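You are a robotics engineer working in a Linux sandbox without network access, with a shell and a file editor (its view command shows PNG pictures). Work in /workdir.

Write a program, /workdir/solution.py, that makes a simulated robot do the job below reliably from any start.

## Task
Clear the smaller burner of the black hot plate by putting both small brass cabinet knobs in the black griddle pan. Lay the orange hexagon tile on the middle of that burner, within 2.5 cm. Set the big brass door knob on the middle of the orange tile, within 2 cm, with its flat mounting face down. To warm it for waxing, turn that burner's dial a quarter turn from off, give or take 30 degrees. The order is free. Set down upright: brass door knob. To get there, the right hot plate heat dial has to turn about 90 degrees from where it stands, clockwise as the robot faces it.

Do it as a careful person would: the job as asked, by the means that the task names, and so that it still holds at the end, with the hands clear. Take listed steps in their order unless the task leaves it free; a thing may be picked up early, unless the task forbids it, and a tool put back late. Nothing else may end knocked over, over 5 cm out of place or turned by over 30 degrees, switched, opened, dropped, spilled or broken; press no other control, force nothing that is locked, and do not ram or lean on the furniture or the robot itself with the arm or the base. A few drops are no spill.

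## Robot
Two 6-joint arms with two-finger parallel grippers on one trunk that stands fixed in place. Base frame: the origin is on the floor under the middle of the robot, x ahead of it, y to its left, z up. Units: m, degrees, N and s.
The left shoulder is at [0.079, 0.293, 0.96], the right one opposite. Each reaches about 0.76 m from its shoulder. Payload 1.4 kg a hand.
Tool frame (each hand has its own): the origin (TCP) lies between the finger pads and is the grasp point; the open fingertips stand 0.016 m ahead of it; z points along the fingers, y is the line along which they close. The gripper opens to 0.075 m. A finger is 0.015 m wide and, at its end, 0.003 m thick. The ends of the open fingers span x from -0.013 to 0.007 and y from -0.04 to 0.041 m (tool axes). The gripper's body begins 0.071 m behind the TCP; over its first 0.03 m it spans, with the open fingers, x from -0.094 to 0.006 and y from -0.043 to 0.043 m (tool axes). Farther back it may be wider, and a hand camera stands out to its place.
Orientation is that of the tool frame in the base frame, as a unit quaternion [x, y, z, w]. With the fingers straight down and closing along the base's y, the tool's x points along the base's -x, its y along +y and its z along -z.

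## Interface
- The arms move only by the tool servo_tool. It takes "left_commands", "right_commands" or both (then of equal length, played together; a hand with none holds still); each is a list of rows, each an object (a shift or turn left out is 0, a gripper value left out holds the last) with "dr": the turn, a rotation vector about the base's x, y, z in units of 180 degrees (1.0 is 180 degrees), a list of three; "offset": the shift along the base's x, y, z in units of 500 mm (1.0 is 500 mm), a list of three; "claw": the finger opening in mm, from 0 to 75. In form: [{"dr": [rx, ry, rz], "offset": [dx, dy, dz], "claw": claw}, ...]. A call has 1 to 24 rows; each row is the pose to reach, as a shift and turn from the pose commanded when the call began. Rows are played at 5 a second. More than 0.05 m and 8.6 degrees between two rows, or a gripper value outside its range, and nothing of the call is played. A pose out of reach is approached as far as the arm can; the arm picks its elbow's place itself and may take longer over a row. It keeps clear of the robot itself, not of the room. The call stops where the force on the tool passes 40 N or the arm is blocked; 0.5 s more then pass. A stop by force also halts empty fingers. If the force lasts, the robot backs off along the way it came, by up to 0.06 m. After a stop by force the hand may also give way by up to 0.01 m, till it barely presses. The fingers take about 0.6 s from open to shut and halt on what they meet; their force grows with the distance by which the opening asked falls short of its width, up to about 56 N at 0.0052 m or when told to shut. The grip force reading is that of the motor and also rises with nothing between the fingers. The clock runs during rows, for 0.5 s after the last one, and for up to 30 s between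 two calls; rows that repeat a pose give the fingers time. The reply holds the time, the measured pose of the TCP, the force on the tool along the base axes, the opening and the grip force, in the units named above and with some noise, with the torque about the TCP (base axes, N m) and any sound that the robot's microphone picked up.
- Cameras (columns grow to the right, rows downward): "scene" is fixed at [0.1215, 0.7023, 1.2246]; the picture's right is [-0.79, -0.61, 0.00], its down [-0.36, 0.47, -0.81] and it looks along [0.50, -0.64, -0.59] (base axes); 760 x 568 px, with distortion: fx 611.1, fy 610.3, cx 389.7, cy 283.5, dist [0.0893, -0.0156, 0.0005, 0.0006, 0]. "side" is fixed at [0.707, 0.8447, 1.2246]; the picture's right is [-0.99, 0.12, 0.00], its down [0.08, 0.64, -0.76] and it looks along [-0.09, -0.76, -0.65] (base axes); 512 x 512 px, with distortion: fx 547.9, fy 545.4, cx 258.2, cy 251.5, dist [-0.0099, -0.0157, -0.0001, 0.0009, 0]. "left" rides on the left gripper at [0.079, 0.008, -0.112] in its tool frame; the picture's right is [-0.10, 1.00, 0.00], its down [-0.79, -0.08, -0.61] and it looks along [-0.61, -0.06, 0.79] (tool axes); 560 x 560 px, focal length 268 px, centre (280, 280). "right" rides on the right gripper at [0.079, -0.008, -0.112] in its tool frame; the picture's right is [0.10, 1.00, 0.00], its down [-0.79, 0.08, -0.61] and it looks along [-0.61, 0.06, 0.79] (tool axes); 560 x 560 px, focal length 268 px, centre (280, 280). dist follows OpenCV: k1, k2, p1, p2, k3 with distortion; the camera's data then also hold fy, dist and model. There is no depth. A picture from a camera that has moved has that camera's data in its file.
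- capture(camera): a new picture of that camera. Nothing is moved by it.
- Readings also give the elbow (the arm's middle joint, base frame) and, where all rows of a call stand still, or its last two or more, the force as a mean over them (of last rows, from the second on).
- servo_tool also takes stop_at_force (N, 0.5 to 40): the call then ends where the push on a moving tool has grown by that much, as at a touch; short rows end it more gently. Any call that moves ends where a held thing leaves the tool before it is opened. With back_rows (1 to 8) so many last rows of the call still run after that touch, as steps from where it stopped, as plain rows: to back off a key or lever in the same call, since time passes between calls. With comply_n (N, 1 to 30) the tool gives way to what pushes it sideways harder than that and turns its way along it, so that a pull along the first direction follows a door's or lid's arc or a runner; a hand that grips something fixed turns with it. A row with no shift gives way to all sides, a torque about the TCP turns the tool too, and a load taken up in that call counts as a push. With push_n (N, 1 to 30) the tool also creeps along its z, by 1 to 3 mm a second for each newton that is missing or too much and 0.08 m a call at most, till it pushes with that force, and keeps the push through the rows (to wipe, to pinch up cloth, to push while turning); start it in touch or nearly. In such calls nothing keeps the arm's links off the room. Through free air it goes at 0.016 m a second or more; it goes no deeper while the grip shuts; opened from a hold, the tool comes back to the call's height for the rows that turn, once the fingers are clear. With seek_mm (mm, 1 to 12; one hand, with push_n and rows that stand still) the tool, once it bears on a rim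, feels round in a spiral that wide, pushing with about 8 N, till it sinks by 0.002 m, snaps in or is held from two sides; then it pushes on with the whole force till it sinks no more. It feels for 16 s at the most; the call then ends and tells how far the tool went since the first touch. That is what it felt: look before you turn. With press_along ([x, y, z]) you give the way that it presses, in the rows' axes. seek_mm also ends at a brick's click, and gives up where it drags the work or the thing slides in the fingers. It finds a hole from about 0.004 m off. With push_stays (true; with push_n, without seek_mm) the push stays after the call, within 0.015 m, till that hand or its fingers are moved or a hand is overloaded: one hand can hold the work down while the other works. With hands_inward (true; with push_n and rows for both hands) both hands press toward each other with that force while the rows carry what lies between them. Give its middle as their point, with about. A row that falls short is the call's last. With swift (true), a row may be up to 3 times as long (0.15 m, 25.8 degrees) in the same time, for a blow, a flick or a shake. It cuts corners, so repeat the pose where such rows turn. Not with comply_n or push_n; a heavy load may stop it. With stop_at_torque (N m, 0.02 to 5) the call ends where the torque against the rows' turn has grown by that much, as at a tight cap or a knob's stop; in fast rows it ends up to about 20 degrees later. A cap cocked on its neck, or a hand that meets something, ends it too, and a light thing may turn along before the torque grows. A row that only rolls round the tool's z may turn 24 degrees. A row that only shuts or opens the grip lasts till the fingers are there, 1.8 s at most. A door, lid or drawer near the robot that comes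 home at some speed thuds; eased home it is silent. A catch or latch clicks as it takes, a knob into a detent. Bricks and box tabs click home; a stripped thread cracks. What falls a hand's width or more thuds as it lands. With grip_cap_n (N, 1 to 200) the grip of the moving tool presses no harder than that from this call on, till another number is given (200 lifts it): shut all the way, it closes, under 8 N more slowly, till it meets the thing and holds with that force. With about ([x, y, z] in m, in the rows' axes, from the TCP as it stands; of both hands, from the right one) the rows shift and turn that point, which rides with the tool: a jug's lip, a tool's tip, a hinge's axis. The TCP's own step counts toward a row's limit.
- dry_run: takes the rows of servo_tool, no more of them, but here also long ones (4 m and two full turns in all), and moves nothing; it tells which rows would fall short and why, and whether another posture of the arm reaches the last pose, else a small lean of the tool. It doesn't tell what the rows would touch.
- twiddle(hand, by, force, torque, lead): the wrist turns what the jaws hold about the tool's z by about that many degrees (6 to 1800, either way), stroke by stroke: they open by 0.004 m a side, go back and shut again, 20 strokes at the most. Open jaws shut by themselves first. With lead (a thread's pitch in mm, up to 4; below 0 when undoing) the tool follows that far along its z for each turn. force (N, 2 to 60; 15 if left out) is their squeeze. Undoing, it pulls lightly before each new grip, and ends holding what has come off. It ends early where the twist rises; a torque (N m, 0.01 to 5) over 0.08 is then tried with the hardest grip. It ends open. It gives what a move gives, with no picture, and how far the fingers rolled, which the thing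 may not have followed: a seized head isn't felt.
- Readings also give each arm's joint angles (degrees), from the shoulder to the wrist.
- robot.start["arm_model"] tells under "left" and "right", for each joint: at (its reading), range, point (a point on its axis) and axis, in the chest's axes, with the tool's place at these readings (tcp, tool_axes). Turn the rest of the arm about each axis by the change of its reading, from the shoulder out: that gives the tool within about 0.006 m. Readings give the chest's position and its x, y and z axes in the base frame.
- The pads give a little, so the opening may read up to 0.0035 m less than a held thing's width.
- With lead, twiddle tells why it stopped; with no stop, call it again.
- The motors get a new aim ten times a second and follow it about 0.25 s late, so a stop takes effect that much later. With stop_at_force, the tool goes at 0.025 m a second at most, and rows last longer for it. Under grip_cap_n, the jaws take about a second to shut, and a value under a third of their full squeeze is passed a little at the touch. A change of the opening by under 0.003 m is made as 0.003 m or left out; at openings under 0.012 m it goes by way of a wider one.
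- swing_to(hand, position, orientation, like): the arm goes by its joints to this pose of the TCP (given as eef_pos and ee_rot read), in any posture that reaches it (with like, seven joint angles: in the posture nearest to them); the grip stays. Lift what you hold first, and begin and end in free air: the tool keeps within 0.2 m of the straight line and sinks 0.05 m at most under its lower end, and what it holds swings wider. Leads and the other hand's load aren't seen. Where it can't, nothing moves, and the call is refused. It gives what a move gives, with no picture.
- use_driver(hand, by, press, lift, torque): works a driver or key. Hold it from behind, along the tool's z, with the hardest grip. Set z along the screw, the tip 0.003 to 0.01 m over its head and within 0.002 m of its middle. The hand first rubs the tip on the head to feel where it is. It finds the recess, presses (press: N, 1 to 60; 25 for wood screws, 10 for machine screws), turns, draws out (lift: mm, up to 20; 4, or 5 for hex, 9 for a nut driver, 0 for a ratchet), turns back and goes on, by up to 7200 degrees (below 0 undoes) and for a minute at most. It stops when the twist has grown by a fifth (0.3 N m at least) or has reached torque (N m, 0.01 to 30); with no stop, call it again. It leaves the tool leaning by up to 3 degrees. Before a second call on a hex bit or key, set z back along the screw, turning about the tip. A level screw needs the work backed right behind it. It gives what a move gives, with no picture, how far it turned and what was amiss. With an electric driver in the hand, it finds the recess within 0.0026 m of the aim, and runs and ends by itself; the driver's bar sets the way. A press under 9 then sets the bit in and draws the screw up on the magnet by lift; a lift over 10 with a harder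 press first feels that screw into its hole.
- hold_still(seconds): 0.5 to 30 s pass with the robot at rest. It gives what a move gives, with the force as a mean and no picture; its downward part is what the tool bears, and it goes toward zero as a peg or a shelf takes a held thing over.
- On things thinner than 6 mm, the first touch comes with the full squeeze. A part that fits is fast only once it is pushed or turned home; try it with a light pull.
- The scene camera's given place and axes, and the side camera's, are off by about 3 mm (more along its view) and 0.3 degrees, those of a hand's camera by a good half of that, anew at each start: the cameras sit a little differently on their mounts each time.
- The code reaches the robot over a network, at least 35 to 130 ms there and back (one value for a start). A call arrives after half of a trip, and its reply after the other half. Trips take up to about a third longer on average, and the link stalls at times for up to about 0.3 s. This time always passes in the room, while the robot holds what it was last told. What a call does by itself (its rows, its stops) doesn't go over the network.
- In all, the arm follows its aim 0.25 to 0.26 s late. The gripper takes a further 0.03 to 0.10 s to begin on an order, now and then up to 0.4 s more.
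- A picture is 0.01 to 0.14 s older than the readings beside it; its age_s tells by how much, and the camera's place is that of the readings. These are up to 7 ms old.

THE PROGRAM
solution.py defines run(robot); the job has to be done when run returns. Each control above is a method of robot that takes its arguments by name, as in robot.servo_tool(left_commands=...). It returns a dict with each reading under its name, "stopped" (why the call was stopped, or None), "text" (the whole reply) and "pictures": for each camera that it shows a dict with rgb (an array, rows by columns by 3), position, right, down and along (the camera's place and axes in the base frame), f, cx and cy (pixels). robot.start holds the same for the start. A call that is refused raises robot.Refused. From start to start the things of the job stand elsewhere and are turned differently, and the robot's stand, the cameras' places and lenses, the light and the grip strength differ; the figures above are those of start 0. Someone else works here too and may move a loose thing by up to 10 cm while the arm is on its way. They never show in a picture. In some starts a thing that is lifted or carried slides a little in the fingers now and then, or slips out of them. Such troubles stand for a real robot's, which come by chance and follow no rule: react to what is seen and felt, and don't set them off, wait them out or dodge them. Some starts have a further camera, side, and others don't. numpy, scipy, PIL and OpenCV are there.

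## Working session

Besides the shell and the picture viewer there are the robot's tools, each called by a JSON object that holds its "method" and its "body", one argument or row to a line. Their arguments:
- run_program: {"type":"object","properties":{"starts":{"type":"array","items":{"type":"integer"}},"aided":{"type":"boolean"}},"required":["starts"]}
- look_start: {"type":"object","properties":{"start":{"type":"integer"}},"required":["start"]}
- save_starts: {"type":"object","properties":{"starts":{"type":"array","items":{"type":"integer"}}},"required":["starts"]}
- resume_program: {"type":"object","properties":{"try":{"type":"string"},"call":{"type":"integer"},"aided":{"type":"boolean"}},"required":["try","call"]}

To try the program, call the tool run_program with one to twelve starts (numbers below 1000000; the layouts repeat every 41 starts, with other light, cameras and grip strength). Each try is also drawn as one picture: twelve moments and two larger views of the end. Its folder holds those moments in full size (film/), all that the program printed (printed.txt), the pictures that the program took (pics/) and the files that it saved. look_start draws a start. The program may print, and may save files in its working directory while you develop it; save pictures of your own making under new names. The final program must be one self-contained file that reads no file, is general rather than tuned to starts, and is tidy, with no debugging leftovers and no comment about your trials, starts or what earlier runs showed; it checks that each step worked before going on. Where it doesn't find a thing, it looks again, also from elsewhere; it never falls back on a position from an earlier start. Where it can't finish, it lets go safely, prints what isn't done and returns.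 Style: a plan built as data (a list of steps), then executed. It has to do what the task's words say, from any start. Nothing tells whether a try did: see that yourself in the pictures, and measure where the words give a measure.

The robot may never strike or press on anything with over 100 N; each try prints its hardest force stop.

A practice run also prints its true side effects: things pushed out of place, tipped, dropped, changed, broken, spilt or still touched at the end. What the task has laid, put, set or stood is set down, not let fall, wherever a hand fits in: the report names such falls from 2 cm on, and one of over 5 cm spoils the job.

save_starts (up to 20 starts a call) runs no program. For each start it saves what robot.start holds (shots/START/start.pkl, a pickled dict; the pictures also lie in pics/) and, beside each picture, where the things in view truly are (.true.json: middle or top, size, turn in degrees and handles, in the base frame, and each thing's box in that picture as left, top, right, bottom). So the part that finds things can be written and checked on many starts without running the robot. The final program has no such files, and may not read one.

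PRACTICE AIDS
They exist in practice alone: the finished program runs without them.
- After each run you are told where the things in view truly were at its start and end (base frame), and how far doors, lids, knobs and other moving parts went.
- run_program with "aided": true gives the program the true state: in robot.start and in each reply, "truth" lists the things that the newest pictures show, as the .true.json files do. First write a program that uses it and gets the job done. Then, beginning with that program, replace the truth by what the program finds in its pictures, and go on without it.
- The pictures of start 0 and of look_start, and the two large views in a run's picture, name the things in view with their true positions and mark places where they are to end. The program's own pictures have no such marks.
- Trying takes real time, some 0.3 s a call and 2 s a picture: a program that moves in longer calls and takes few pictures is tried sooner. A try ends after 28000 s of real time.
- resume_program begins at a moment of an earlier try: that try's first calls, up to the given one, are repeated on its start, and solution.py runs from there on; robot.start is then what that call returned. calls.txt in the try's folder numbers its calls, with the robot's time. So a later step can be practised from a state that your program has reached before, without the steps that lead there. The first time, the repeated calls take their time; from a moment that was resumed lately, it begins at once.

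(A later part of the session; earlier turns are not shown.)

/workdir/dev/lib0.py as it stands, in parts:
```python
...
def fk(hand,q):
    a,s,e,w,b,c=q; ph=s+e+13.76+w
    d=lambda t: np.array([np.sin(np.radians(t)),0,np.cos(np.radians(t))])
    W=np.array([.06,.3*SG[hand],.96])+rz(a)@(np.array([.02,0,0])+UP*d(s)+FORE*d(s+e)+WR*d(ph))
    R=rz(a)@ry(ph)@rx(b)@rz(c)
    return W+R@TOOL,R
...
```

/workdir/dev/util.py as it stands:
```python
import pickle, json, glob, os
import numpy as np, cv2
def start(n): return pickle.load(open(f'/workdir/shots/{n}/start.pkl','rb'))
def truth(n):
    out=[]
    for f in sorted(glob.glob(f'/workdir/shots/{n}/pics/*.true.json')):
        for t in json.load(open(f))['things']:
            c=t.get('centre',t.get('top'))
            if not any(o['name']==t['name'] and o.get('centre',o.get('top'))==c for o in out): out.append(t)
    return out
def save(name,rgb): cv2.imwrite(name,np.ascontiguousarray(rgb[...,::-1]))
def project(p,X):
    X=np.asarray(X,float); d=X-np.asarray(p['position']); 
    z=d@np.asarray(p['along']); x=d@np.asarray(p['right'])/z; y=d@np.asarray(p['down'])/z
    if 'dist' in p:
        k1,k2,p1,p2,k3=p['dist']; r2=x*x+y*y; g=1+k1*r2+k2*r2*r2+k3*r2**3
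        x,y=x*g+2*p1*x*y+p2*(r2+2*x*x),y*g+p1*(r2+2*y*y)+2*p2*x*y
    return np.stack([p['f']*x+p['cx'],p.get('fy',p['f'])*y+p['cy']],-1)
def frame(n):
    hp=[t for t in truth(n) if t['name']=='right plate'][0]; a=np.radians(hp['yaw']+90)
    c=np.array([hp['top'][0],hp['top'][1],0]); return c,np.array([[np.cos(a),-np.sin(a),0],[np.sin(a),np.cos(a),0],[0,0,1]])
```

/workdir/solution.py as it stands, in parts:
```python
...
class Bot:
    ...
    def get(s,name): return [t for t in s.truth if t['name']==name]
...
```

```bash
cd /workdir/dev; python3 - <<'E'
import pickle,numpy as np
from lib0 import *
np.set_printoptions(precision=2,suppress=True,linewidth=220)
L=pickle.load(open('/workdir/runs/008_start10/sys.pkl','rb'))
for l in L[:20]+L[60:100]:
    p,R=fk('right',l[1]); print(l[0],'lag',l[1]-l[2],'cart',R.T@(l[4]-p)*1000,l[5])
E
```

```text
j0 lag [-0.16  0.82 -0.35 -0.44  0.1  -0.23] cart [-4.05  1.86 -2.67] [-5.1, -0.9, 5.1]
j0 lag [-0.11  0.72 -0.05 -0.44 -0.   -0.23] cart [-5.    1.68 -2.09] [-4.0, -1.5, 4.4]
j0 lag [-0.06  0.62  0.05 -0.54 -0.   -0.13] cart [-5.43  0.69 -1.57] [-3.8, -1.4, 4.0]
j0 lag [-0.01  0.62  0.05 -0.54 -0.1  -0.23] cart [-5.65  0.62 -1.37] [-1.6, -1.4, 2.5]
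j0 lag [ 0.14  0.62  0.05 -0.54 -0.    0.07] cart [-5.55 -0.73 -1.19] [-3.1, -0.5, 3.2]
j0 lag [ 0.19  0.62  0.05 -0.54 -0.    0.07] cart [-5.66 -1.67 -1.23] [-1.5, -0.6, 2.4]
j0 lag [ 0.14  0.62  0.05 -0.44 -0.    0.07] cart [-5.63 -1.1  -1.39] [-2.7, -1.7, 2.6]
j0 lag [-0.01  0.62  0.15 -0.44 -0.    0.07] cart [-5.65  0.13 -1.37] [-1.2, -0.9, 3.3]
j0 lag [ 0.04  0.62  0.15 -0.44  0.1   0.07] cart [-5.45 -0.49 -1.28] [-2.7, -0.4, 4.3]
j0 lag [-0.01  0.62  0.15 -0.44  0.1   0.17] cart [-5.83  0.08 -1.48] [0.6, -0.3, -0.7]
j0 lag [-0.16  0.62  0.05  0.16  0.1  -0.03] cart [-7.71  1.46 -1.  ] [0.1, 1.6, 0.2]
j0 lag [-0.31  0.62  0.05  0.16  0.1  -0.03] cart [-7.45  2.74 -0.96] [-0.6, 0.6, 2.8]
j0 lag [-0.16  0.62  0.05  0.16  0.1  -0.03] cart [-7.54  2.52 -1.02] [-2.7, -0.4, 3.1]
j0 lag [-0.01  0.62  0.05  0.16  0.1  -0.13] cart [-7.48  1.08 -1.07] [-1.6, 0.1, 2.4]
j0 lag [-0.16  0.62  0.05  0.16  0.1  -0.03] cart [-7.49  1.9  -1.06] [-1.9, 0.3, 1.7]
j0 lag [-0.01  0.62  0.05  0.16  0.2  -0.03] cart [-7.28  1.12 -1.12] [-0.1, 1.0, 1.3]
j0 lag [-0.06  0.62  0.05  0.16  0.2  -0.03] cart [-7.1   1.65 -1.01] [-0.5, 0.2, 0.9]
j0 lag [-0.01  0.62 -0.05  0.16  0.2  -0.03] cart [-7.22  0.39 -1.03] [0.7, 0.5, 1.2]
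j0 lag [ 0.14  0.62  0.05  0.16  0.2  -0.03] cart [-7.07 -0.4  -1.04] [-1.2, 0.6, 1.3]
j0 lag [ 0.09  0.62 -0.05  0.16  0.1  -0.13] cart [-6.58  0.12 -1.07] [-1.7, -1.7, 4.0]
j3 lag [ 0.09  0.02  0.15  0.26 -0.   -0.03] cart [-2.47 -0.41  0.24] [-0.2, 0.4, -0.4]
j3 lag [ 0.09  0.02  0.15  0.26 -0.   -0.03] cart [-2.53 -0.49  0.19] [-0.8, 0.4, 1.9]
j3 lag [-0.01  0.02  0.15  0.16 -0.   -0.03] cart [-2.14 -0.27  0.16] [-1.2, -1.0, 1.1]
j3 lag [-0.01  0.02  0.15 -0.04 -0.   -0.03] cart [-1.   -0.22  0.16] [-1.8, -0.8, 0.8]
j3 lag [ 0.09  0.02  0.15  0.26 -0.   -0.03] cart [-2.32 -0.59  0.3 ] [0.1, 0.9, 0.0]
j3 lag [-0.01  0.02  0.15  0.16 -0.   -0.03] cart [-1.76  0.29  0.28] [0.0, -1.3, 1.9]
j3 lag [-0.01  0.02  0.15 -0.14 -0.   -0.03] cart [-0.97  0.1   0.1 ] [0.0, 0.1, -0.1]
j3 lag [-0.01  0.02  0.15 -0.44 -0.   -0.03] cart [ 0.59 -0.12  0.  ] [-4.3, -1.1, 2.5]
j3 lag [-0.01  0.02  0.15 -0.44  0.1  -0.03] cart [ 0.49  0.06 -0.13] [0.4, -0.6, -0.2]
j3 lag [-0.01  0.02  0.15 -0.34 -0.   -0.03] cart [ 0.03 -0.33  0.19] [0.5, 0.0, -0.1]
j3 lag [-0.01  0.02  0.15 -0.64 -0.   -0.03] cart [ 1.28  0.04 -0.04] [-1.4, -1.4, 0.4]
j3 lag [-0.01  0.02  0.05 -0.44 -0.   -0.03] cart [ 0.44 -0.03 -0.16] [1.6, -0.1, -0.2]
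j3 lag [ 0.09  0.02 -0.15 -0.04 -0.   -0.03] cart [ 1.08 -0.33 -0.25] [-4.5, -1.8, 3.7]
j3 lag [-0.01  0.02 -0.15 -0.44 -0.   -0.03] cart [ 2.15 -0.09 -0.59] [-2.0, -0.7, 0.8]
j3 lag [-0.01  0.02 -0.15 -0.24 -0.   -0.03] cart [ 1.62 -0.06 -0.3 ] [-2.8, 0.0, 2.2]
j3 lag [-0.01  0.02 -0.15 -0.04 -0.   -0.03] cart [ 0.91 -0.01 -0.35] [-2.8, -0.8, 1.8]
j3 lag [-0.01  0.02 -0.15 -0.34 -0.   -0.03] cart [ 1.88 -0.11 -0.61] [-1.4, -0.5, 0.7]
j3 lag [-0.01  0.02 -0.05 -0.04 -0.   -0.03] cart [ 0.61  0.03 -0.35] [-2.5, -0.7, 1.0]
j3 lag [-0.01  0.02 -0.15  0.26 -0.   -0.03] cart [-0.66 -0.24 -0.11] [-1.1, 0.1, 0.9]
j3 lag [-0.01  0.02 -0.05  0.36 -0.1  -0.03] cart [-0.82 -0.3   0.2 ] [-1.4, -1.3, 1.4]
j4 lag [ 0.09  0.02 -0.15  0.36  0.15  0.07] cart [-1.08 -0.33  0.05] [0.5, -0.5, 1.4]
j4 lag [ 0.09  0.02 -0.05  0.36  0.4   0.07] cart [-1.06  0.39  0.04] [-0.2, 0.2, -1.3]
j4 lag [ 0.09  0.02 -0.05 -0.04  0.35 -0.13] cart [-0.    0.6   0.05] [-2.5, -0.9, 2.0]
j4 lag [-0.01  0.02 -0.05 -0.04  0.2   0.07] cart [-0.43  1.05 -0.09] [-0.3, -1.1, -0.1]
j4 lag [ 0.09  0.02  0.05 -0.04  0.55  0.07] cart [ 0.03  0.62 -0.06] [-3.9, -0.8, 3.5]
j4 lag [ 0.09  0.02 -0.05  0.06  0.3   0.07] cart [-0.79 -0.25 -0.21] [-2.5, -0.3, -0.2]
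j4 lag [ 0.09  0.02 -0.05 -0.04  0.55  0.07] cart [ 0.07  0.95 -0.19] [-1.3, -0.5, 0.9]
j4 lag [ 0.09  0.02 -0.05 -0.04  0.3   0.07] cart [ 0.05  0.22 -0.18] [-1.5, -0.5, 1.1]
j4 lag [ 0.09  0.02  0.05 -0.04  0.15  0.07] cart [-0.32 -0.58 -0.13] [-2.8, -1.2, 1.7]
j4 lag [-0.01  0.02  0.05 -0.04 -0.2  -0.03] cart [-0.25 -0.26 -0.09] [-2.3, -0.5, 1.7]
j4 lag [ 0.19  0.02  0.05 -0.04  0.15  0.07] cart [-0.14 -1.39  0.06] [0.2, -0.1, 2.4]
j4 lag [-0.01  0.02  0.05 -0.04 -0.1   0.07] cart [-0.07 -0.64 -0.03] [-1.3, -1.4, 1.5]
j4 lag [-0.01  0.02  0.05 -0.04 -0.35  0.07] cart [-0.26 -1.17 -0.15] [0.4, 0.3, 0.5]
j4 lag [-0.11  0.02  0.05 -0.14 -0.1   0.07] cart [-0.24  0.17 -0.05] [2.5, 0.5, -3.0]
j4 lag [-0.01  0.02  0.05 -0.14 -0.35  0.07] cart [ 0.01 -0.94  0.11] [-0.7, 0.5, 0.6]
j4 lag [-0.01  0.02  0.05 -0.14  0.1   0.07] cart [-0.03  0.88 -0.26] [-1.8, -1.4, 1.0]
j4 lag [-0.01  0.02  0.05 -0.14 -0.05  0.07] cart [-0.1  -0.38 -0.21] [-0.3, -0.8, 0.3]
j4 lag [ 0.09  0.02  0.05 -0.14  0.2   0.07] cart [-0.22 -0.17  0.18] [-1.6, -0.4, 1.8]
j4 lag [ 0.19  0.02  0.05 -0.14  0.45  0.17] cart [-0.61 -0.37  0.27] [-0.8, 1.1, -1.4]
j4 lag [ 0.09  0.02 -0.05  0.16  0.2   0.07] cart [-0.89 -0.04  0.39] [1.1, -0.1, -1.8]
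```

```bash
cd /workdir/dev; cat > t2.py <<'E'
from util import *
from scipy.spatial.transform import Rotation as Rot
o=[]
def hull(w):
    P=[]
    for sg in (1,-1):
        P.append(np.array([[.006,w/2,.016],[-.008,w/2,.016],[-.008,w/2+.003,.016],[.006,w/2+.003,.016],[.006,w/2,-.066],[.006,w/2+.028,-.06],[-.085,w/2,-.06],[-.085,w/2+.02,-.06]])*[1,sg,1])
    P.append(np.array([[x,y,z] for x in (.006,-.094) for y in (-.052,.052) for z in (-.06,-.088)]))
    P.append(np.array([[x,y,z] for x in (.067,.091) for y in (-.012,.012) for z in (-.10,-.13)]))
    return P
cands=[]
for n in range(60):
    s=start(n)
    for cam in ('scene','side'):
        p=s['pictures'][cam]
        for h in ('left','right'):
            T=np.array(s[h+'_eef_pos']); R=Rot.from_quat(s[h+'_ee_rot']).as_matrix(); m=T+R@[0,0,-.07]
            u=project(p,m); d=m-p['position']; D=np.linalg.norm(d); H,W=p['rgb'].shape[:2]
            if 110<u[0]<W-110 and 110<u[1]<H-110: cands.append((n,cam,h,p['f']/D,R.T@d/D))
pick=[]
for want in ([0,1,0],[0,-1,0],[1,0,0],[-1,0,0],[.7,.7,0],[-.7,-.7,0]):
    pick.append(max(cands,key=lambda c:c[4]@want*3+c[3]/1200))
for n,cam,h,k,d in pick:
    print(n,cam,h,k,d); s=start(n); p=s['pictures'][cam]; T=np.array(s[h+'_eef_pos']); R=Rot.from_quat(s[h+'_ee_rot']).as_matrix()
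    u=project(p,T+R@[0,0,-.08]); r=.14*k; Z=600/(2*r); M=np.array([[Z,0,-(u[0]-r)*Z],[0,Z,-(u[1]-r)*Z]])
    im=cv2.warpAffine((255*(p['rgb']/255.)**.5).astype(np.uint8),M,(600,600),flags=cv2.INTER_CUBIC)
    for P in hull(.075):
        v=(project(p,P@R.T+T)-.5)@M[:,:2].T+M[:,2]; cv2.polylines(im,[cv2.convexHull(v.astype(np.int32))],True,(0,255,0),1)
    o.append(im)
save('c1.png',np.vstack([np.hstack(o[:3]),np.hstack(o[3:])]))
E
python3 t2.py
```

```text
1 scene right 812.2861188387011 [0.08344419 0.91489468 0.39497442]
48 scene left 878.1714947771571 [-0.07714836 -0.95867254  0.27385232]
41 scene right 884.4453359977692 [0.74100843 0.43220267 0.51391377]
11 side right 1197.7842987102242 [-0.62234251  0.53926125  0.56735096]
6 scene right 883.3787755235911 [0.51864397 0.72898939 0.44674703]
21 scene left 893.2546424875493 [-0.42981732 -0.79833956  0.42179499]
```

View /workdir/dev/c1.png

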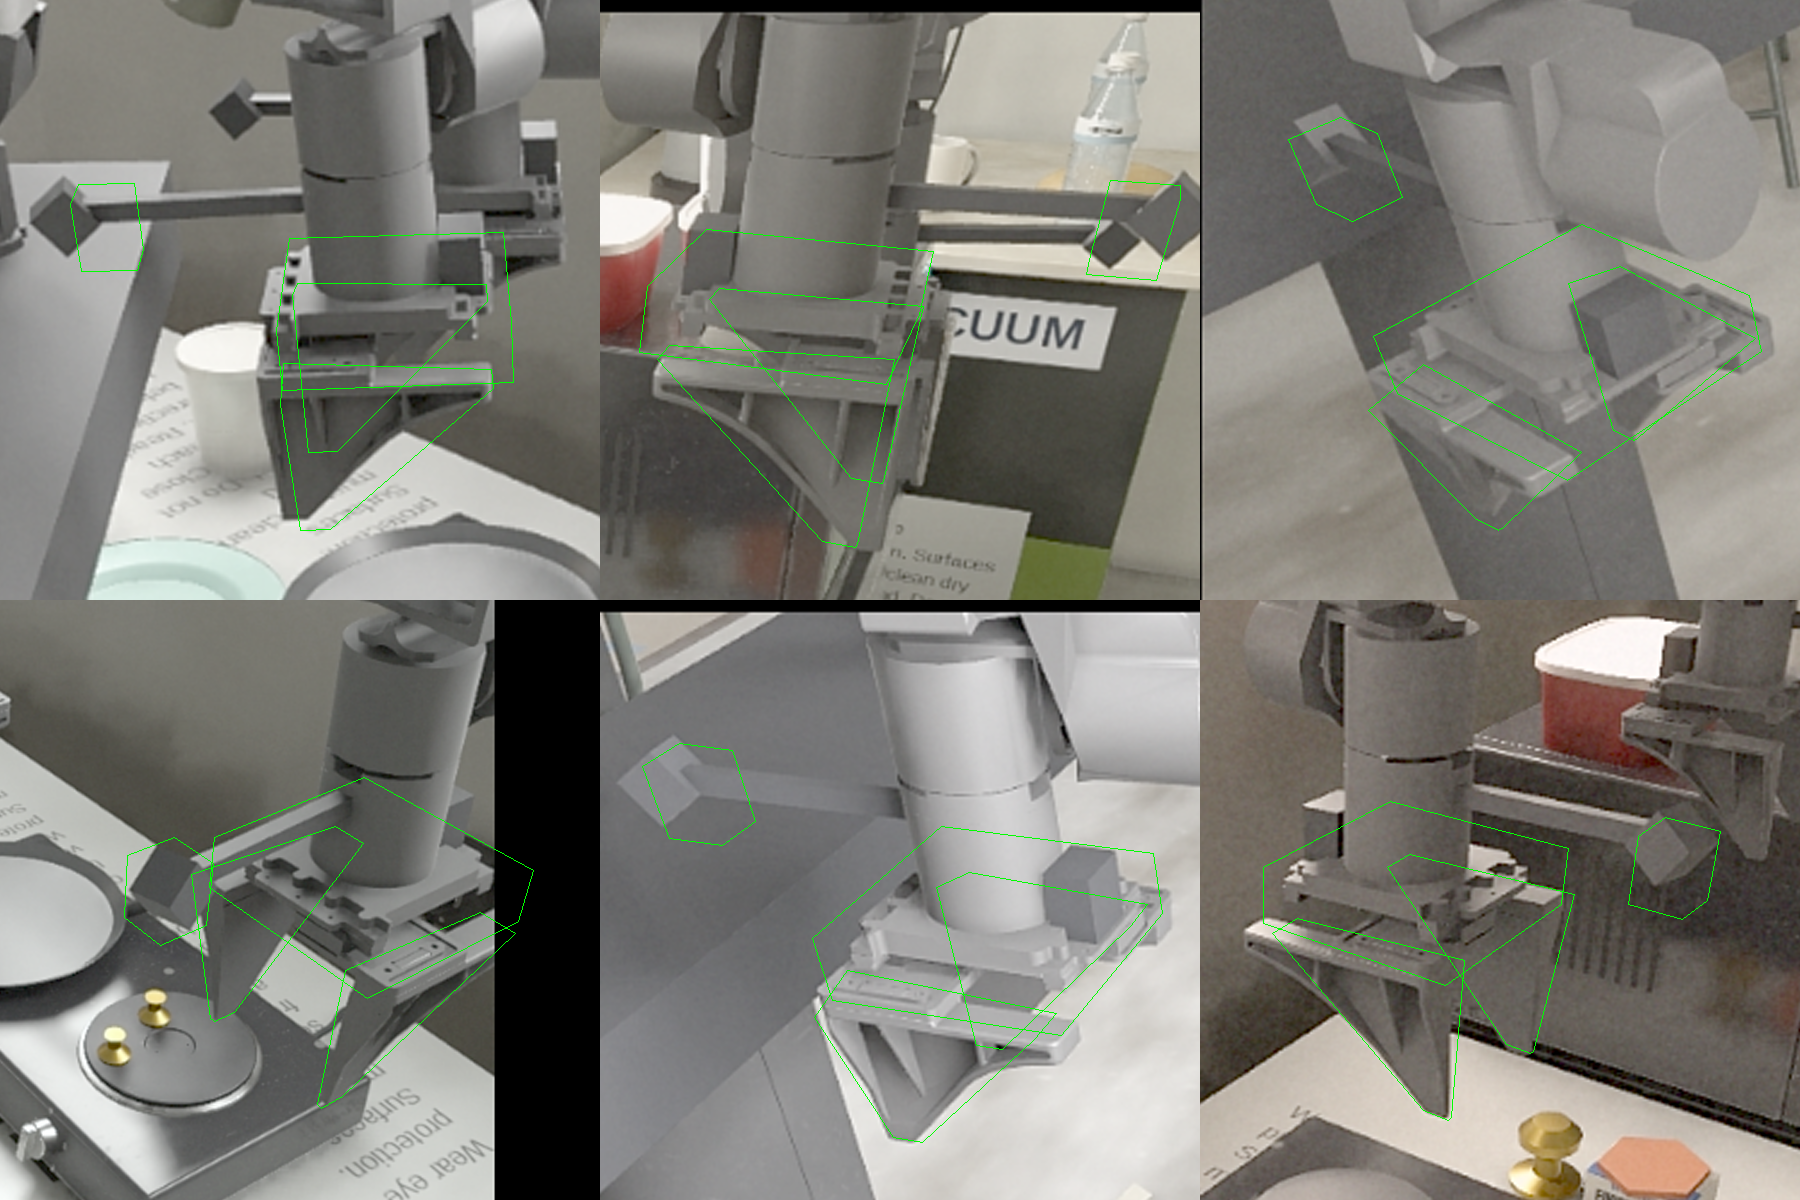

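```bash
cd /workdir/dev; cat > p1.py <<'E'
"""Clear the small burner, lay the tile on it, stand the door knob on the tile and turn the burner's dial.

Lengths are in metres and angles in degrees. Positions are in the robot's base frame unless said otherwise.
"""
from dataclasses import dataclass, field

import cv2
import numpy as np
from scipy.optimize import least_squares, minimize
from scipy.spatial.transform import Rotation

X, Y, Z = np.eye(3)


class Trouble(Exception):
    """A step did not go as planned."""


# ---------------------------------------------------------------- geometry and arm kinematics

SIDES = {"left": 1, "right": -1}
UPPER_ARM, FOREARM, WRIST_LINK, WRIST_KINK = 0.264, 0.2522, 0.074, 13.76
WRIST_TO_TCP = np.array([0.044, 0.0, 0.1663])
JOINT_LOW = np.array([-100.0, -85.0, 7.0, -86.0, -86.0, -116.0])
JOINT_HIGH = np.array([100.0, 116.5, 135.0, 86.0, 86.0, 116.0])


def turn(axis, degrees):
    """Rotation matrices about axis 0, 1 or 2, one for each angle."""
    angle = np.radians(degrees)
    matrix = np.zeros(np.shape(angle) + (3, 3))
    i, j = (axis + 1) % 3, (axis + 2) % 3
    matrix[..., axis, axis] = 1
    matrix[..., i, i] = matrix[..., j, j] = np.cos(angle)
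    matrix[..., j, i] = np.sin(angle)
    matrix[..., i, j] = -np.sin(angle)
    return matrix


def spin(vector):
    """The rotation matrix of a rotation vector in degrees."""
    return Rotation.from_rotvec(vector, degrees=True).as_matrix()


def spin_between(start, end):
    """The rotation vector in degrees that turns the axes start into the axes end."""
    return Rotation.from_matrix(end @ np.swapaxes(start, -1, -2)).as_rotvec(degrees=True)


def attitude(heading, pitch, roll=0.0):
    """Tool axes for fingers that point along heading, pitch below level; at roll 0 they close level."""
    return turn(2, heading) @ turn(1, 90 + np.asarray(pitch)) @ turn(2, roll)


def level(heading):
    return turn(2, heading)[..., 0]


def heading_of(vector):
    return np.degrees(np.arctan2(vector[..., 1], vector[..., 0]))


def flat_distance(a, b):
    return np.linalg.norm((np.asarray(a) - b)[..., :2], axis=-1)


def arm_base(side):
    return np.array([0.06, 0.3 * SIDES[side], 0.96])


def skeleton(side, joints):
    """Shoulder, elbow, first wrist joint, second wrist joint and the tool's axes."""
    swivel, lift, bend, nod, wag, roll = np.moveaxis(np.asarray(joints, float), -1, 0)
    plane = turn(2, swivel)
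    hand = plane @ turn(1, lift + bend + WRIST_KINK + nod)
    shoulder = arm_base(side) + 0.02 * plane[..., 0]
    elbow = shoulder + UPPER_ARM * (plane @ turn(1, lift))[..., 2]
    wrist = elbow + FOREARM * (plane @ turn(1, lift + bend))[..., 2]
    return shoulder, elbow, wrist, wrist + WRIST_LINK * hand[..., 2], hand @ turn(0, wag) @ turn(2, roll)


def forward(side, joints):
    """The TCP and the tool's axes at these joint angles."""
    *_, wrist, axes = skeleton(side, joints)
    return wrist + axes @ WRIST_TO_TCP, axes


def inverse(side, tcp, axes):
    """Joint angles for tool poses, and how much farther the arm could stretch (below 0: out of reach)."""
    wrist = tcp - axes @ WRIST_TO_TCP - arm_base(side)
    swivel = heading_of(wrist)
    rest = turn(2, -swivel) @ axes
    slope = np.arctan2(rest[..., 0, 2], rest[..., 2, 2]) % (2 * np.pi)
    wag = -np.arcsin(np.clip(rest[..., 1, 2], -1, 1))
    roll = np.arctan2(rest[..., 1, 0], rest[..., 1, 1])
    out = np.hypot(wrist[..., 0], wrist[..., 1]) - 0.02 - WRIST_LINK * np.sin(slope)
    up = wrist[..., 2] - WRIST_LINK * np.cos(slope)
    span = np.hypot(out, up)
    bend = np.arccos(np.clip((span ** 2 - UPPER_ARM ** 2 - FOREARM ** 2) / (2 * UPPER_ARM * FOREARM), -1, 1))
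    lift = np.arctan2(out, up) % (2 * np.pi) - np.arctan2(FOREARM * np.sin(bend), UPPER_ARM + FOREARM * np.cos(bend))
    nod = slope - lift - bend - np.radians(WRIST_KINK)
    joints = np.stack([swivel, *np.degrees([lift, bend, nod, wag, roll])], -1)
    return joints, UPPER_ARM + FOREARM - span
E
cat > p3.py <<'E'


# ---------------------------------------------------------------- clearance

def hand_balls(opening):
    """Balls (x, y, z, radius; tool axes) that cover the hand; each radius includes the room it should keep."""
    balls = [(0.086, 0.0, -0.122, 0.021), (0.02, 0.0, -0.12, 0.01), (0.05, 0.0, -0.12, 0.01)]
    balls += [(-0.044, 0.0, z, 0.036) for z in (-0.11, -0.15, -0.185)]
    balls += [(x, y, z, 0.005) for x in (0.006, -0.044, -0.094) for y in (-0.043, 0, 0.043) for z in (-0.071, -0.09)]
    for back in (0.0, 0.012, 0.025, 0.04, 0.058, 0.076):
        for x in (0.006, -0.008 - back / 2, -0.008 - back):
            for y in (opening / 2, opening / 2 + 0.003 + 0.28 * back):
                balls += [(x, side * y, 0.016 - back, 0.04 * back) for side in (1, -1)]
    return np.array(balls)


@dataclass
class Solid:
    """An upright box (two half sizes), cylinder (one) or tube (with a hollow) that the arms keep clear of."""
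    centre: np.ndarray
    half: tuple
    top: float
    heading: float = 0.0
    hollow: float = 0.0

    def rim_distance(self, points):
        """The level distance of points from the outline, below 0 inside."""
        local = (points - self.centre) @ turn(2, self.heading)[:, :2]
        if len(self.half) == 2:
            over = np.abs(local) - self.half
            return np.linalg.norm(np.maximum(over, 0), axis=-1) + np.minimum(over.max(-1), 0)
        radius = np.linalg.norm(local, axis=-1)
        return np.maximum(radius - self.half[0], self.hollow - radius) if self.hollow else radius - self.half[0]

    def distance(self, points):
        aside, above = self.rim_distance(points), points[..., 2] - self.top
        return np.hypot(np.maximum(aside, 0), np.maximum(above, 0)) + np.minimum(np.maximum(aside, above), 0)


def clearance(side, joints, balls, solids):
    """The least room between the arm, with these balls on its tool, and the solids."""
    shoulder, elbow, wrist, knuckle, axes = skeleton(side, joints)
    tool = (knuckle + axes @ WRIST_TO_TCP)[..., None, :] + balls[:, :3] @ np.swapaxes(axes, -1, -2)
    links = [(wrist + knuckle) / 2, wrist, elbow, (shoulder + elbow) / 2]
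    links += [wrist + (elbow - wrist) * part for part in (0.25, 0.5, 0.75)]
    points = np.concatenate([tool, np.stack(links, -2)], -2)
    radii = np.r_[balls[:, 3], [0.06] * len(links)]
    return np.min([(solid.distance(points) - radii).min(-1) for solid in solids], axis=0)
E
cat > tw.py <<'E'
exec(open('/workdir/dev/p1.py').read()+open('/workdir/dev/p3.py').read())
from util import start,truth,frame,save,project
np.set_printoptions(precision=3,suppress=True,linewidth=220)
def solids(n):
    c,R=frame(n); yaw=heading_of(R[:,0]); w=lambda x,y,z=0: c+R@[x,y,z]
    return dict(counter=Solid(w(.02,.3),(.26,.715),.44,yaw),plate=Solid(w(-.002,.125),(.127,.25),.505,yaw),burner=Solid(w(0,0),(.078,),.515),
      pan=Solid(w(-.02,.24),(.125,),.533,hollow=.103),floor=Solid(w(-.02,.24),(.11,),.52),box=Solid(w(-.14,-.235),(.045,.03),.49,yaw),
      oven=Solid(w(0.02,-.72),(.24,.3),.73,yaw),cup=Solid(w(-.11,-.49),(.065,),.9)),w,yaw
def ok(side,p,R):
    q,m=inverse(side,p,R); return q,(m>.001)&((q>JOINT_LOW)&(q<JOINT_HIGH)).all(-1)
E
cat > t3.py <<'E'
from tw import *
seen=set()
for n in range(41):
    S,w,yaw=solids(n); key=tuple(w(0,0).round(3))
    if key in seen: continue
    seen.add(key)
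    az,pi,ro=[g.ravel() for g in np.meshgrid(np.arange(-60,61,10),np.arange(20,70,2.5),[-90,90],indexing='ij')]
    R=attitude(az+yaw,pi,ro); p=w(-.2,-.235,.494)+0*R[...,0]
    q,o=ok('right',p,R); o&=clearance('right',q,hand_balls(.03),[v for k,v in S.items() if k!='box'])>0
    print(n,key[:2],'pinch',' '.join('%4.0f'%(pi[o&(az==a)].min() if (o&(az==a)).any() else 0) for a in np.arange(-60,61,10)),end=' | dial ')
    A=w(1,0)-w(0,0); A=A*.977-Z*.21; D=w(-.138,0,.4785)
    for side in SIDES:
        th,pi,sk=[g.ravel() for g in np.meshgrid(np.arange(-120,121,10),np.arange(-60,61,5),[-15,0,15],indexing='ij')]
        R=spin(th[:,None]*A)@attitude(yaw,12)@turn(0,sk)@turn(1,pi); p=D-R@[-.001,0,.011]
        q,o=ok(side,p,R); o&=clearance(side,q,hand_balls(.04),[v for k,v in S.items() if k!='plate'])>0
        for lim,s in ((20,0),(35,0),(35,15)):
            g=th[o&(abs(pi)<=lim)&(abs(sk)<=s)]; print('%4d..%4d'%((g.min(),g.max()) if len(g) else (0,0)),end=' ')
        print('|',end='')
    print()
E
python3 t3.py
```

```text
0 (np.float64(0.64), np.float64(0.015)) pinch   32   20   20   20   20   22   30   35   32   25   22   20   42 | dial  -50..  30  -60..  30  -90.. 120 | -20..  50  -20..  60 -120..  90 |
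1 (np.float64(0.513), np.float64(0.251)) pinch    0   25   25   28   28   28   25   25   25    0    0    0    0 | dial  -60..  30  -60.. 120  -60.. 120 | -30..  40  -30..  40 -120..  60 |
2 (np.float64(0.59), np.float64(-0.035)) pinch   20   20   20   20   25   38   42   42   38   28   20   20   42 | dial  -50..  30  -60..  30  -90.. 120 | -50..  50  -50..  60 -120..  90 |
3 (np.float64(0.64), np.float64(0.115)) pinch   60   45   30   20   20   20   22   25   28   28   25   22   22 | dial  -50..  50  -60..  50 -100.. 120 |   0..   0   30..  40   20..  60 |
6 (np.float64(0.64), np.float64(-0.085)) pinch   20   20   20   22   28   35   35   30   22   20   20   20   45 | dial  -40.. -20  -50.. -10  -70..  10 | -50..  50  -50..  60 -120..  90 |
8 (np.float64(0.59), np.float64(-0.135)) pinch   20   20   22   32   40   42   38   30   22   20   20   20   48 | dial  -30.. -30  -50.. -20  -70..   0 | -60..  30  -70..  60 -120..  90 |
9 (np.float64(0.54), np.float64(0.115)) pinch   40   32   25   20   20   20   22   28   38   42   42   35   42 | dial  -10..  70  -40..  70  -90.. 120 |   0..  50    0..  60 -120..  80 |
10 (np.float64(0.59), np.float64(0.015)) pinch   25   20   20   20   20   28   38   42   40   35   25   20   42 | dial  -50..  40  -60..  40  -90.. 120 | -30..  50  -30..  60 -120..  90 |
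12 (np.float64(0.59), np.float64(0.165)) pinch   60   50   38   25   20   20   20   22   25   32   32   25   32 | dial  -20..  60  -60..  70 -100.. 120 |   0..   0   40..  40   20..  50 |
13 (np.float64(0.59), np.float64(0.065)) pinch   35   25   20   20   20   22   28   35   40   38   30   22   42 | dial  -50..  60  -60..  60  -90.. 120 | -10..  50  -10..  60 -120..  80 |
18 (np.float64(0.64), np.float64(-0.035)) pinch   22   20   20   20   22   30   35   35   28   22   20   20   42 | dial  -50..  10  -60..  10  -80.. 120 | -40..  50  -40..  60 -120..  90 |
20 (np.float64(0.69), np.float64(0.065)) pinch    0   45   28   22   22   22   22   25   25   25   22   22   42 | dial  -50..  30  -60..  30  -90.. 120 |   0..   0    0..   0    0..   0 |
28 (np.float64(0.463), np.float64(-0.442)) pinch   20   20   30   52   62   62   52   48   48   45   42   50   50 | dial    0..   0    0..   0    0..   0 | -80..   0  -80..  20 -120..  70 |
34 (np.float64(0.54), np.float64(-0.085)) pinch   20   20   20   30   42   50   50   45   32   22   20   20   45 | dial  -50..  20  -60..  20  -80.. 120 | -70..  20  -70..  40 -120..  90 |
36 (np.float64(0.534), np.float64(-0.442)) pinch   20   20   20   25   42   52   58   52   42   25   20   40   48 | dial    0..   0    0..   0    0..   0 | -70..  20  -70..  40 -120..  80 |
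```

```bash
cd /workdir/dev; cat > p4.py <<'E'


# ---------------------------------------------------------------- driving an arm

FRICTION_LAG = np.array([0.2, 0.8, 0.35, 0.3, 0.22, 0.22])
STILL = np.array([0.3, 0.3, 0.3, 0.4, 0.4, 0.5])


class Arm:
    """One arm, driven by its true joint angles: the read ones plus the offsets that the pictures reveal."""

    def __init__(self, robot, side):
        self.robot, self.side = robot, side
        self.reply = robot.start
        self.offset = np.zeros(6)
        self.sag = np.zeros(6)
        self.sense = np.zeros(6)
        self.aim = self.read_pose()
        self.target = self.read_joints()

    def reading(self, name):
        return self.reply[f"{self.side}_{name}"]

    def read_pose(self):
        return np.array(self.reading("eef_pos")), Rotation.from_quat(self.reading("ee_rot")).as_matrix()

    def read_joints(self):
        angles, mirror = self.reading("joint angles"), -SIDES[self.side]
        return np.array([mirror * angles[0], angles[1], angles[3] - WRIST_KINK, angles[4],
                         mirror * (angles[5] - 90), mirror * angles[6]])

    def opening(self):
        return self.reading("gripper_width")

    def joints(self):
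        return self.read_joints() + self.offset

    def pose(self):
        """Where the TCP and the tool's axes truly are."""
        tcp, axes = self.read_pose()
        read_tcp, read_axes = forward(self.side, self.read_joints())
        true_tcp, true_axes = forward(self.side, self.joints())
        return tcp + true_tcp - read_tcp, true_axes @ read_axes.T @ axes

    def goal(self):
        """The pose that the arm was last sent to."""
        return forward(self.side, self.target + self.offset)

    def solve(self, tcp, axes):
        """True joint angles for poses, with the elbow kept short of its stretched end."""
        joints, _ = inverse(self.side, tcp, axes)
        short = np.maximum(JOINT_LOW[2] + self.offset[2] - joints[..., 2], 0)
        return joints + short[..., None] * [0, -0.49, 1, -0.51, 0, 0]

    def follow(self, path, claws=None, sags=None, learn=True, **options):
        """Play true joint angles as rows, leading each joint by its friction and its sag."""
        poses = []
        for index, target in enumerate(np.asarray(path) - self.offset):
            self.sense = np.clip(self.sense + (target - self.target) / STILL, -1, 1)
            self.target = target
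            if sags is not None:
                self.sag = sags[index]
            command = target + self.sag + FRICTION_LAG * self.sense
            command[2] = max(command[2], JOINT_LOW[2] - 1)
            poses.append(forward(self.side, command))
        for first in range(0, len(poses), 24):
            rows = [{"offset": ((tcp - self.aim[0]) / 0.5).tolist(), "dr": (spin_between(self.aim[1], axes) / 180).tolist()}
                    for tcp, axes in poses[first:first + 24]]
            if claws is not None:
                for row, claw in zip(rows, np.broadcast_to(claws, len(poses))[first:]):
                    row["claw"] = float(claw) * 1000
            self.reply = self.robot.servo_tool(**{f"{self.side}_commands": rows}, **options)
            self.aim = poses[first + len(rows) - 1]
            if self.reply["stopped"]:
                self.aim, self.target, self.sense = self.read_pose(), self.read_joints(), np.zeros(6)
                raise Trouble(f"the {self.side} arm was stopped: {self.reply['stopped']}")
        if learn:
            lag = command - self.read_joints() - self.sag
            slack = FRICTION_LAG * (1 - np.abs(self.sense))
            surplus = lag - FRICTION_LAG * self.sense
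            self.sag = self.sag + 0.5 * (surplus - np.clip(surplus, -slack, slack))

    def swing(self, joints, **options):
        """Go to true joint angles, all joints in step."""
        start = self.target + self.offset
        tcp, axes = forward(self.side, np.linspace(start, joints, 21))
        rows = 20 * max(np.linalg.norm(np.diff(tcp, axis=0), axis=1).max() / 0.03,
                        np.linalg.norm(spin_between(axes[:-1], axes[1:]), axis=1).max() / 6.5)
        self.follow(start + eased(rows)[:, None] * (joints - start), **options)

    def straight(self, tcp, axes=None, step=0.008):
        """True joint angles along a straight line to a pose."""
        start, start_axes = self.goal()
        twist = np.zeros(3) if axes is None else spin_between(start_axes, axes)
        parts = eased(max(np.linalg.norm(tcp - start) / step, np.linalg.norm(twist) / 4))[:, None]
        return self.solve(start + parts * (tcp - start), spin(parts * twist) @ start_axes)

    def glide(self, tcp, axes=None, step=0.008, **options):
        self.follow(self.straight(tcp, axes, step), **options)

    def settle(self, tcp, axes, tolerance=0.0015, tries=4):
        """Take out what is left of the error, mostly with the light joints. Returns the last error."""
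        for _ in range(tries):
            now, now_axes = self.pose()
            if np.linalg.norm(tcp - now) < tolerance:
                break
            joints = self.joints()
            base, base_axes = forward(self.side, joints)
            moved, moved_axes = forward(self.side, joints + 0.1 * np.eye(6))
            effect = np.c_[(moved - base) * 1000, spin_between(base_axes, moved_axes) * 0.6].T * 10
            error = np.r_[(tcp - now) * 1000, spin_between(now_axes, axes) * 0.6]
            effort = np.diag([0.6, 2.0, 0.6, 0.3, 0.3, 0.2])
            change = np.linalg.lstsq(np.r_[effect, effort], np.r_[error, np.zeros(6)], rcond=None)[0]
            change = np.clip(change, -2.5, 2.5)
            self.target = self.read_joints()
            self.follow(joints + [[0.5], [1.0]] * change)
        return tcp - self.pose()[0]

    def grip(self, opening, force=200):
        self.follow([self.target + self.offset] * 4, claws=opening, learn=False, grip_cap_n=force)


def eased(rows):
    """Parts of a move, from just above 0 to 1, that slow down toward the end; none is longer than 1 / rows."""
    count = int(rows * 1.2) + 2
    speed = np.minimum(np.arange(count, 0, -1) / 3, 1) * np.minimum(np.arange(1, count + 1) / 2, 1)
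    return np.cumsum(speed) / speed.sum()
E
cat > e5.py <<'E'
np.set_printoptions(precision=4,suppress=True,linewidth=200)
def run(robot):
    A={s:Arm(robot,s) for s in SIDES}; L,Rr=A['left'],A['right']
    Rr.offset=np.array([0.1,-0.25,0.55,-0.23,0.07,-1.21]); L.offset=np.array([.64,1.1,-1.99,2.72,-.05,4.56])
    def look(*names,cam='scene'):
        T=robot.capture(camera=cam)['truth']; o=[t for t in T if t['name'] in names]
        print('    truth',[(t['name'][:9],t['centre'],t.get('yaw'),t.get('tilt',t.get('now'))) for t in o]); return o
    def go(a,p,R,tag='',**k):
        a.glide(p,R,**k); e0=p-a.pose()[0]; e=a.settle(p,R)
        print(tag,(e0*1e3).round(1),(e*1e3).round(1),'rot',spin_between(R,a.pose()[1]).round(1),'sag',a.sag.round(1),'w',a.opening())
    def st(a,tag): print(tag,'err',((a.pose()[0]-a.goal()[0])*1e3).round(1),'F',a.reading('contact_force'),'w',a.opening(),a.reading('grip_force'))
    c=np.array([.59,.015,0]); TN='hexagon floor tile'; BN='finish nail box'
    L.swing(np.array([20,5,115,45,0,0.]))
    a=Rr; R=attitude(10,60); C=c+[-.14,-.235,.497]; tip=np.array([.006,0,.016])
    p=C+[.008,0,0]-R@tip
    a.swing(a.solve(p+.05*Z,R),claws=0.0,grip_cap_n=10); go(a,p+.008*Z,R,'above')
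    a.glide(p-.005*Z,R,step=.003,learn=False); st(a,'pressed'); look(TN,BN)
    a.glide(p-.005*Z-.028*X,R,step=.003,learn=False); st(a,'dragged'); t=look(TN,BN); robot.capture(camera='right')
    a.glide(p+.04*Z-.028*X,R); t=look(TN)[0]; C=np.array(t['centre']); C[2]=.4935
    if C[0]>c[0]-.16:
        R=attitude(0,70); p=C+[.03,0,.004]
        a.swing(a.solve(p+.05*Z,R),claws=.075); go(a,p,R,'hook'); robot.capture(camera='right')
        go(a,np.r_[c[0]-.168+.013+.0065,p[1:]],R,'pulled',step=.003); robot.capture(camera='right'); t=look(TN,BN)
        a.glide(a.goal()[0]+[.008,0,.04]); C=np.array(look(TN)[0]['centre']); C[2]=.4935
    pit=42; R=attitude(0,pit,90); up=R[:,1]*np.sign(R[2,1]); E=C-.039*X-.0035*Z; w=.04
    # lower pad touches the near bottom edge .02 behind its tip
    p=E+R[:,2]*.004+up*(w/2-.005)
    print(inverse('right',p,R))
    a.swing(a.solve(p-.04*R[:,2]+.02*Z,R),claws=w); go(a,p-.025*R[:,2],R,'before'); go(a,p,R,'in',step=.004); look(TN); robot.capture(camera='right')
    F=C+.039*X-.0035*Z; n=8; ps=[]; ws=[]
    for k in range(1,n+1):
        th=pit*k/n; e=F+.078*(-X*np.cos(np.radians(th))+Z*np.sin(np.radians(th))); rest=np.radians(pit-th)
        g=.007*np.cos(rest)+.02*np.tan(rest)+.008; ws.append(g); ps.append(e+R[:,2]*.004+up*g/2)
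    a.follow(a.solve(np.array(ps),R),claws=ws,grip_cap_n=200); st(a,'scooped'); look(TN); robot.capture(camera='right')
    a.glide(a.goal()[0]-up*.004,claws=0,grip_cap_n=200); a.grip(0); st(a,'shut'); look(TN)
    a.glide(a.goal()[0]+.04*Z); st(a,'lifted'); t=look(TN)[0]; P,Rt=a.pose(); print('in hand',Rt.T@(t['centre']-P)); robot.capture(camera='right')
    # lay it on the counter
    pit=40; R=attitude(45,pit,90); f=level(45); up=R[:,1]*np.sign(R[2,1]); G=c+[-.06,-.2,.44]
    G=c+[-.07,-.075,.502]; R=attitude(30,35,90); pit=35; f=level(30); up=R[:,1]*np.sign(R[2,1])
    F=G+.039*f; held=F-R[:,2]*(.078-.004)+up*.0035
    a.swing(a.solve(held+.05*Z,R)); go(a,held+.002*Z,R,'down',step=.005); look(TN); robot.capture(camera='side')
    ps=[]; ws=[]; low=np.degrees(np.arcsin((.02*np.sin(np.radians(pit))+.004)/.078))
    for k in range(0,n+1):
        th=pit+(low-pit)*k/n; e=F+.078*(-f*np.cos(np.radians(th))+Z*np.sin(np.radians(th))); rest=np.radians(pit-th)
        g=.007*np.cos(rest)+.02*np.tan(rest)+.012; ws.append(g); ps.append(e+R[:,2]*.004+up*g/2)
    a.follow(a.solve(np.array(ps),R),claws=ws); st(a,'lowered'); look(TN); robot.capture(camera='right')
    a.glide(a.goal()[0]-.03*f+.002*Z,step=.003); st(a,'out'); look(TN); print('goal',G)
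    a.glide(a.goal()[0]-.02*f+.05*Z); look(TN)
E
cat p1.py p3.py p4.py e5.py > ../solution.py
```

```text
(no output)
```

{"method": "run_program", "body": {
  "starts": [10],
  "aided": true
}}

```text
start 10: the program crashed; ended at 39 s after 29 calls; force stops 1, the hardest at 40 N; side effects: finish nail box is still touched; picture: runs/009_start10/film.png
truly, at the start (base frame, m): cabinet knob middle [0.54, 0.03, 0.527], turned 180.0 degrees; griddle pan middle [0.636, 0.217, 0.537], turned -30.0 degrees; cabinet knob middle [0.6, 0.05, 0.527], turned 180.0 degrees; hexagon floor tile middle [0.45, -0.22, 0.493], turned 180.0 degrees; right plate top [0.59, 0.015, 0.515], turned -90.0 degrees; brass door knob middle [0.579, -0.286, 0.472], turned 13.0 degrees; right hot plate heat dial middle [0.449, 0.015, 0.479], turned to 210.0 degrees (shut 210.0, open 0.0); soda cup middle [0.48, -0.475, 0.815], turned 180.0 degrees; finish nail box middle [0.45, -0.22, 0.465], turned 180.0 degrees; left hot plate heat dial middle [0.449, 0.265, 0.479], turned to 210.0 degrees (shut 210.0, open 0.0); hot plate middle [0.585, 0.14, 0.477], turned -90.0 degrees
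truly, at the end (base frame, m): cabinet knob middle [0.54, 0.03, 0.527], turned 180.0 degrees; griddle pan middle [0.636, 0.217, 0.536], turned -30.0 degrees; cabinet knob middle [0.6, 0.05, 0.527], turned 180.0 degrees; hexagon floor tile middle [0.383, -0.219, 0.473], turned -174.0 degrees; right plate top [0.59, 0.015, 0.515], turned -90.0 degrees; brass door knob middle [0.579, -0.286, 0.472], turned 13.0 degrees; right hot plate heat dial middle [0.448, 0.015, 0.478], turned to 210.0 degrees (shut 210.0, open 0.0); finish nail box middle [0.45, -0.22, 0.465], turned 180.0 degrees; hot plate middle [0.585, 0.14, 0.477], turned -90.0 degrees; soda cup middle [0.48, -0.475, 0.815], turned 180.0 degrees; microwave door middle [0.398, -0.614, 0.591], turned to 0.0 degrees (shut 0.0, open 100.0); left hot plate heat dial middle [0.449, 0.265, 0.478], turned to 210.0 degrees (shut 210.0, open 0.0); takeout box middle [0.65, -0.51, 0.77], turned -90.0 degrees
truly, parts that move: right hot plate heat dial turns from 210 (shut) to 0 (open) degrees: 210 at the start, 210 to 210 on the way, 210 at the end; left hot plate heat dial turns from 210 (shut) to 0 (open) degrees: 210 at the start, 210 to 210 on the way, 210 at the end; microwave door turns from 0 (shut) to 100 (open) degrees: 0 at the start, 0 to 0 on the way, 0 at the end
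above [-0.8  1.4 -1.4] [ 0.2 -0.8  1. ] rot [0.  0.1 0.4] sag [ 0.  -0.   0.1 -0.2 -0.3  0.1] w 0.0
pressed err [2.3 1.7 5.2] F [-4.5, -0.6, 13.2] w 0.0 0.1
    truth [('hexagon f', [0.45, -0.22, 0.493], 180.0, 0), ('finish na', [0.45, -0.22, 0.465], 180.0, 0)]
dragged err [11.2  2.   5.8] F [1.0, -0.9, -2.0] w 0.0 0.1
    truth [('hexagon f', [0.443, -0.221, 0.493], 180.0, 0), ('finish na', [0.45, -0.22, 0.465], 180.0, 0)]
    truth [('hexagon f', [0.443, -0.221, 0.493], 180.0, 0)]
hook [-2.2  0.1  0.7] [ 1.5 -0.4  1. ] rot [-0.1  0.6  0.2] sag [ 0.  -0.2  0.  -0.1  0.1 -0.2] w 0.0749
pulled [-8.4 -0.2 -4.5] [-3.9 -0.4 -2.1] rot [ 0.1 -1.1 -0.2] sag [ 0.1  0.5 -0.1  1.7 -0.3  0.1] w 0.0749
    truth [('hexagon f', [0.42, -0.221, 0.493], 180.0, 0), ('finish na', [0.45, -0.22, 0.465], 180.0, 0)]
    truth [('hexagon f', [0.396, -0.224, 0.481], -180.0, 62)]
(array([  9.74  , 109.2691, 103.0119, -93.627 ,   7.2225,  96.5521]), np.float64(0.19476708866728004))
Traceback (most recent call last):
  File "solution.py", line 307, in run
    a.swing(a.solve(p-.04*R[:,2]+.02*Z,R),claws=w); go(a,p-.025*R[:,2],R,'before'); go(a,p,R,'in',step=.004); look(TN); robot.capture(camera='right')
    ~~~~~~~^^^^^^^^^^^^^^^^^^^^^^^^^^^^^^^^^^^^^^^
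  File "solution.py", line 240, in swing
    self.follow(start + eased(rows)[:, None] * (joints - start), **options)
    ~~~~~~~~~~~^^^^^^^^^^^^^^^^^^^^^^^^^^^^^^^^^^^^^^^^^^^^^^^^^^^^^^^^^^^^
  File "solution.py", line 227, in follow
    raise Trouble(f"the {self.side} arm was stopped: {self.reply['stopped']}")
<run_path>.Trouble: the right arm was stopped: stopped in row 8 (right hand): the force on the tool passed its limit at 40 N (the readings are from after the stop); the commanded pose is now the measured one
```

```bash
cd /workdir/dev; ls ../runs/009_start10/pics | tr '\n' ' '; cat mont.py; python3 mont.py 009 3 600 '*right'
```

```text
000_left.json 000_left.png 000_right.json 000_right.png 000_scene.json 000_scene.png 000_side.json 000_side.png 009_scene.json 009_scene.png 011_scene.json 011_scene.png 012_right.json 012_right.png 014_scene.json 014_scene.png 022_right.json 022_right.png 029_right.json 029_right.png 030_scene.json 030_scene.png 032_scene.json 032_scene.png import sys,cv2,numpy as np,os
def mont(files,out,cols=3,h=560,gamma=.7,flip=True):
    ims=[]
    for f in files:
        im=cv2.imread(f); 
        if flip and ('left' in os.path.basename(f) or 'right' in os.path.basename(f)): im=im[::-1,::-1]
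        im=cv2.resize(im,(int(im.shape[1]*h/im.shape[0]),h),interpolation=cv2.INTER_CUBIC)
        im=(255*(im/255.)**gamma).astype(np.uint8); cv2.putText(im,os.path.basename(f),(4,16),0,.55,(0,255,255),1); ims.append(im)
    rows=[np.hstack(ims[i:i+cols]) for i in range(0,len(ims),cols)]; W=max(r.shape[1] for r in rows)
    cv2.imwrite(out,np.vstack([np.pad(r,((0,0),(0,W-r.shape[1]),(0,0))) for r in rows]))
if __name__=='__main__':
    import glob
    d=sys.argv[1]; fs=[]
    for k in sys.argv[4:]: fs+=sorted(glob.glob(f'/workdir/runs/{d}*/pics/{k}*.png'))
    mont(fs,'/workdir/dev/c1.png',int(sys.argv[2]),int(sys.argv[3]))
```

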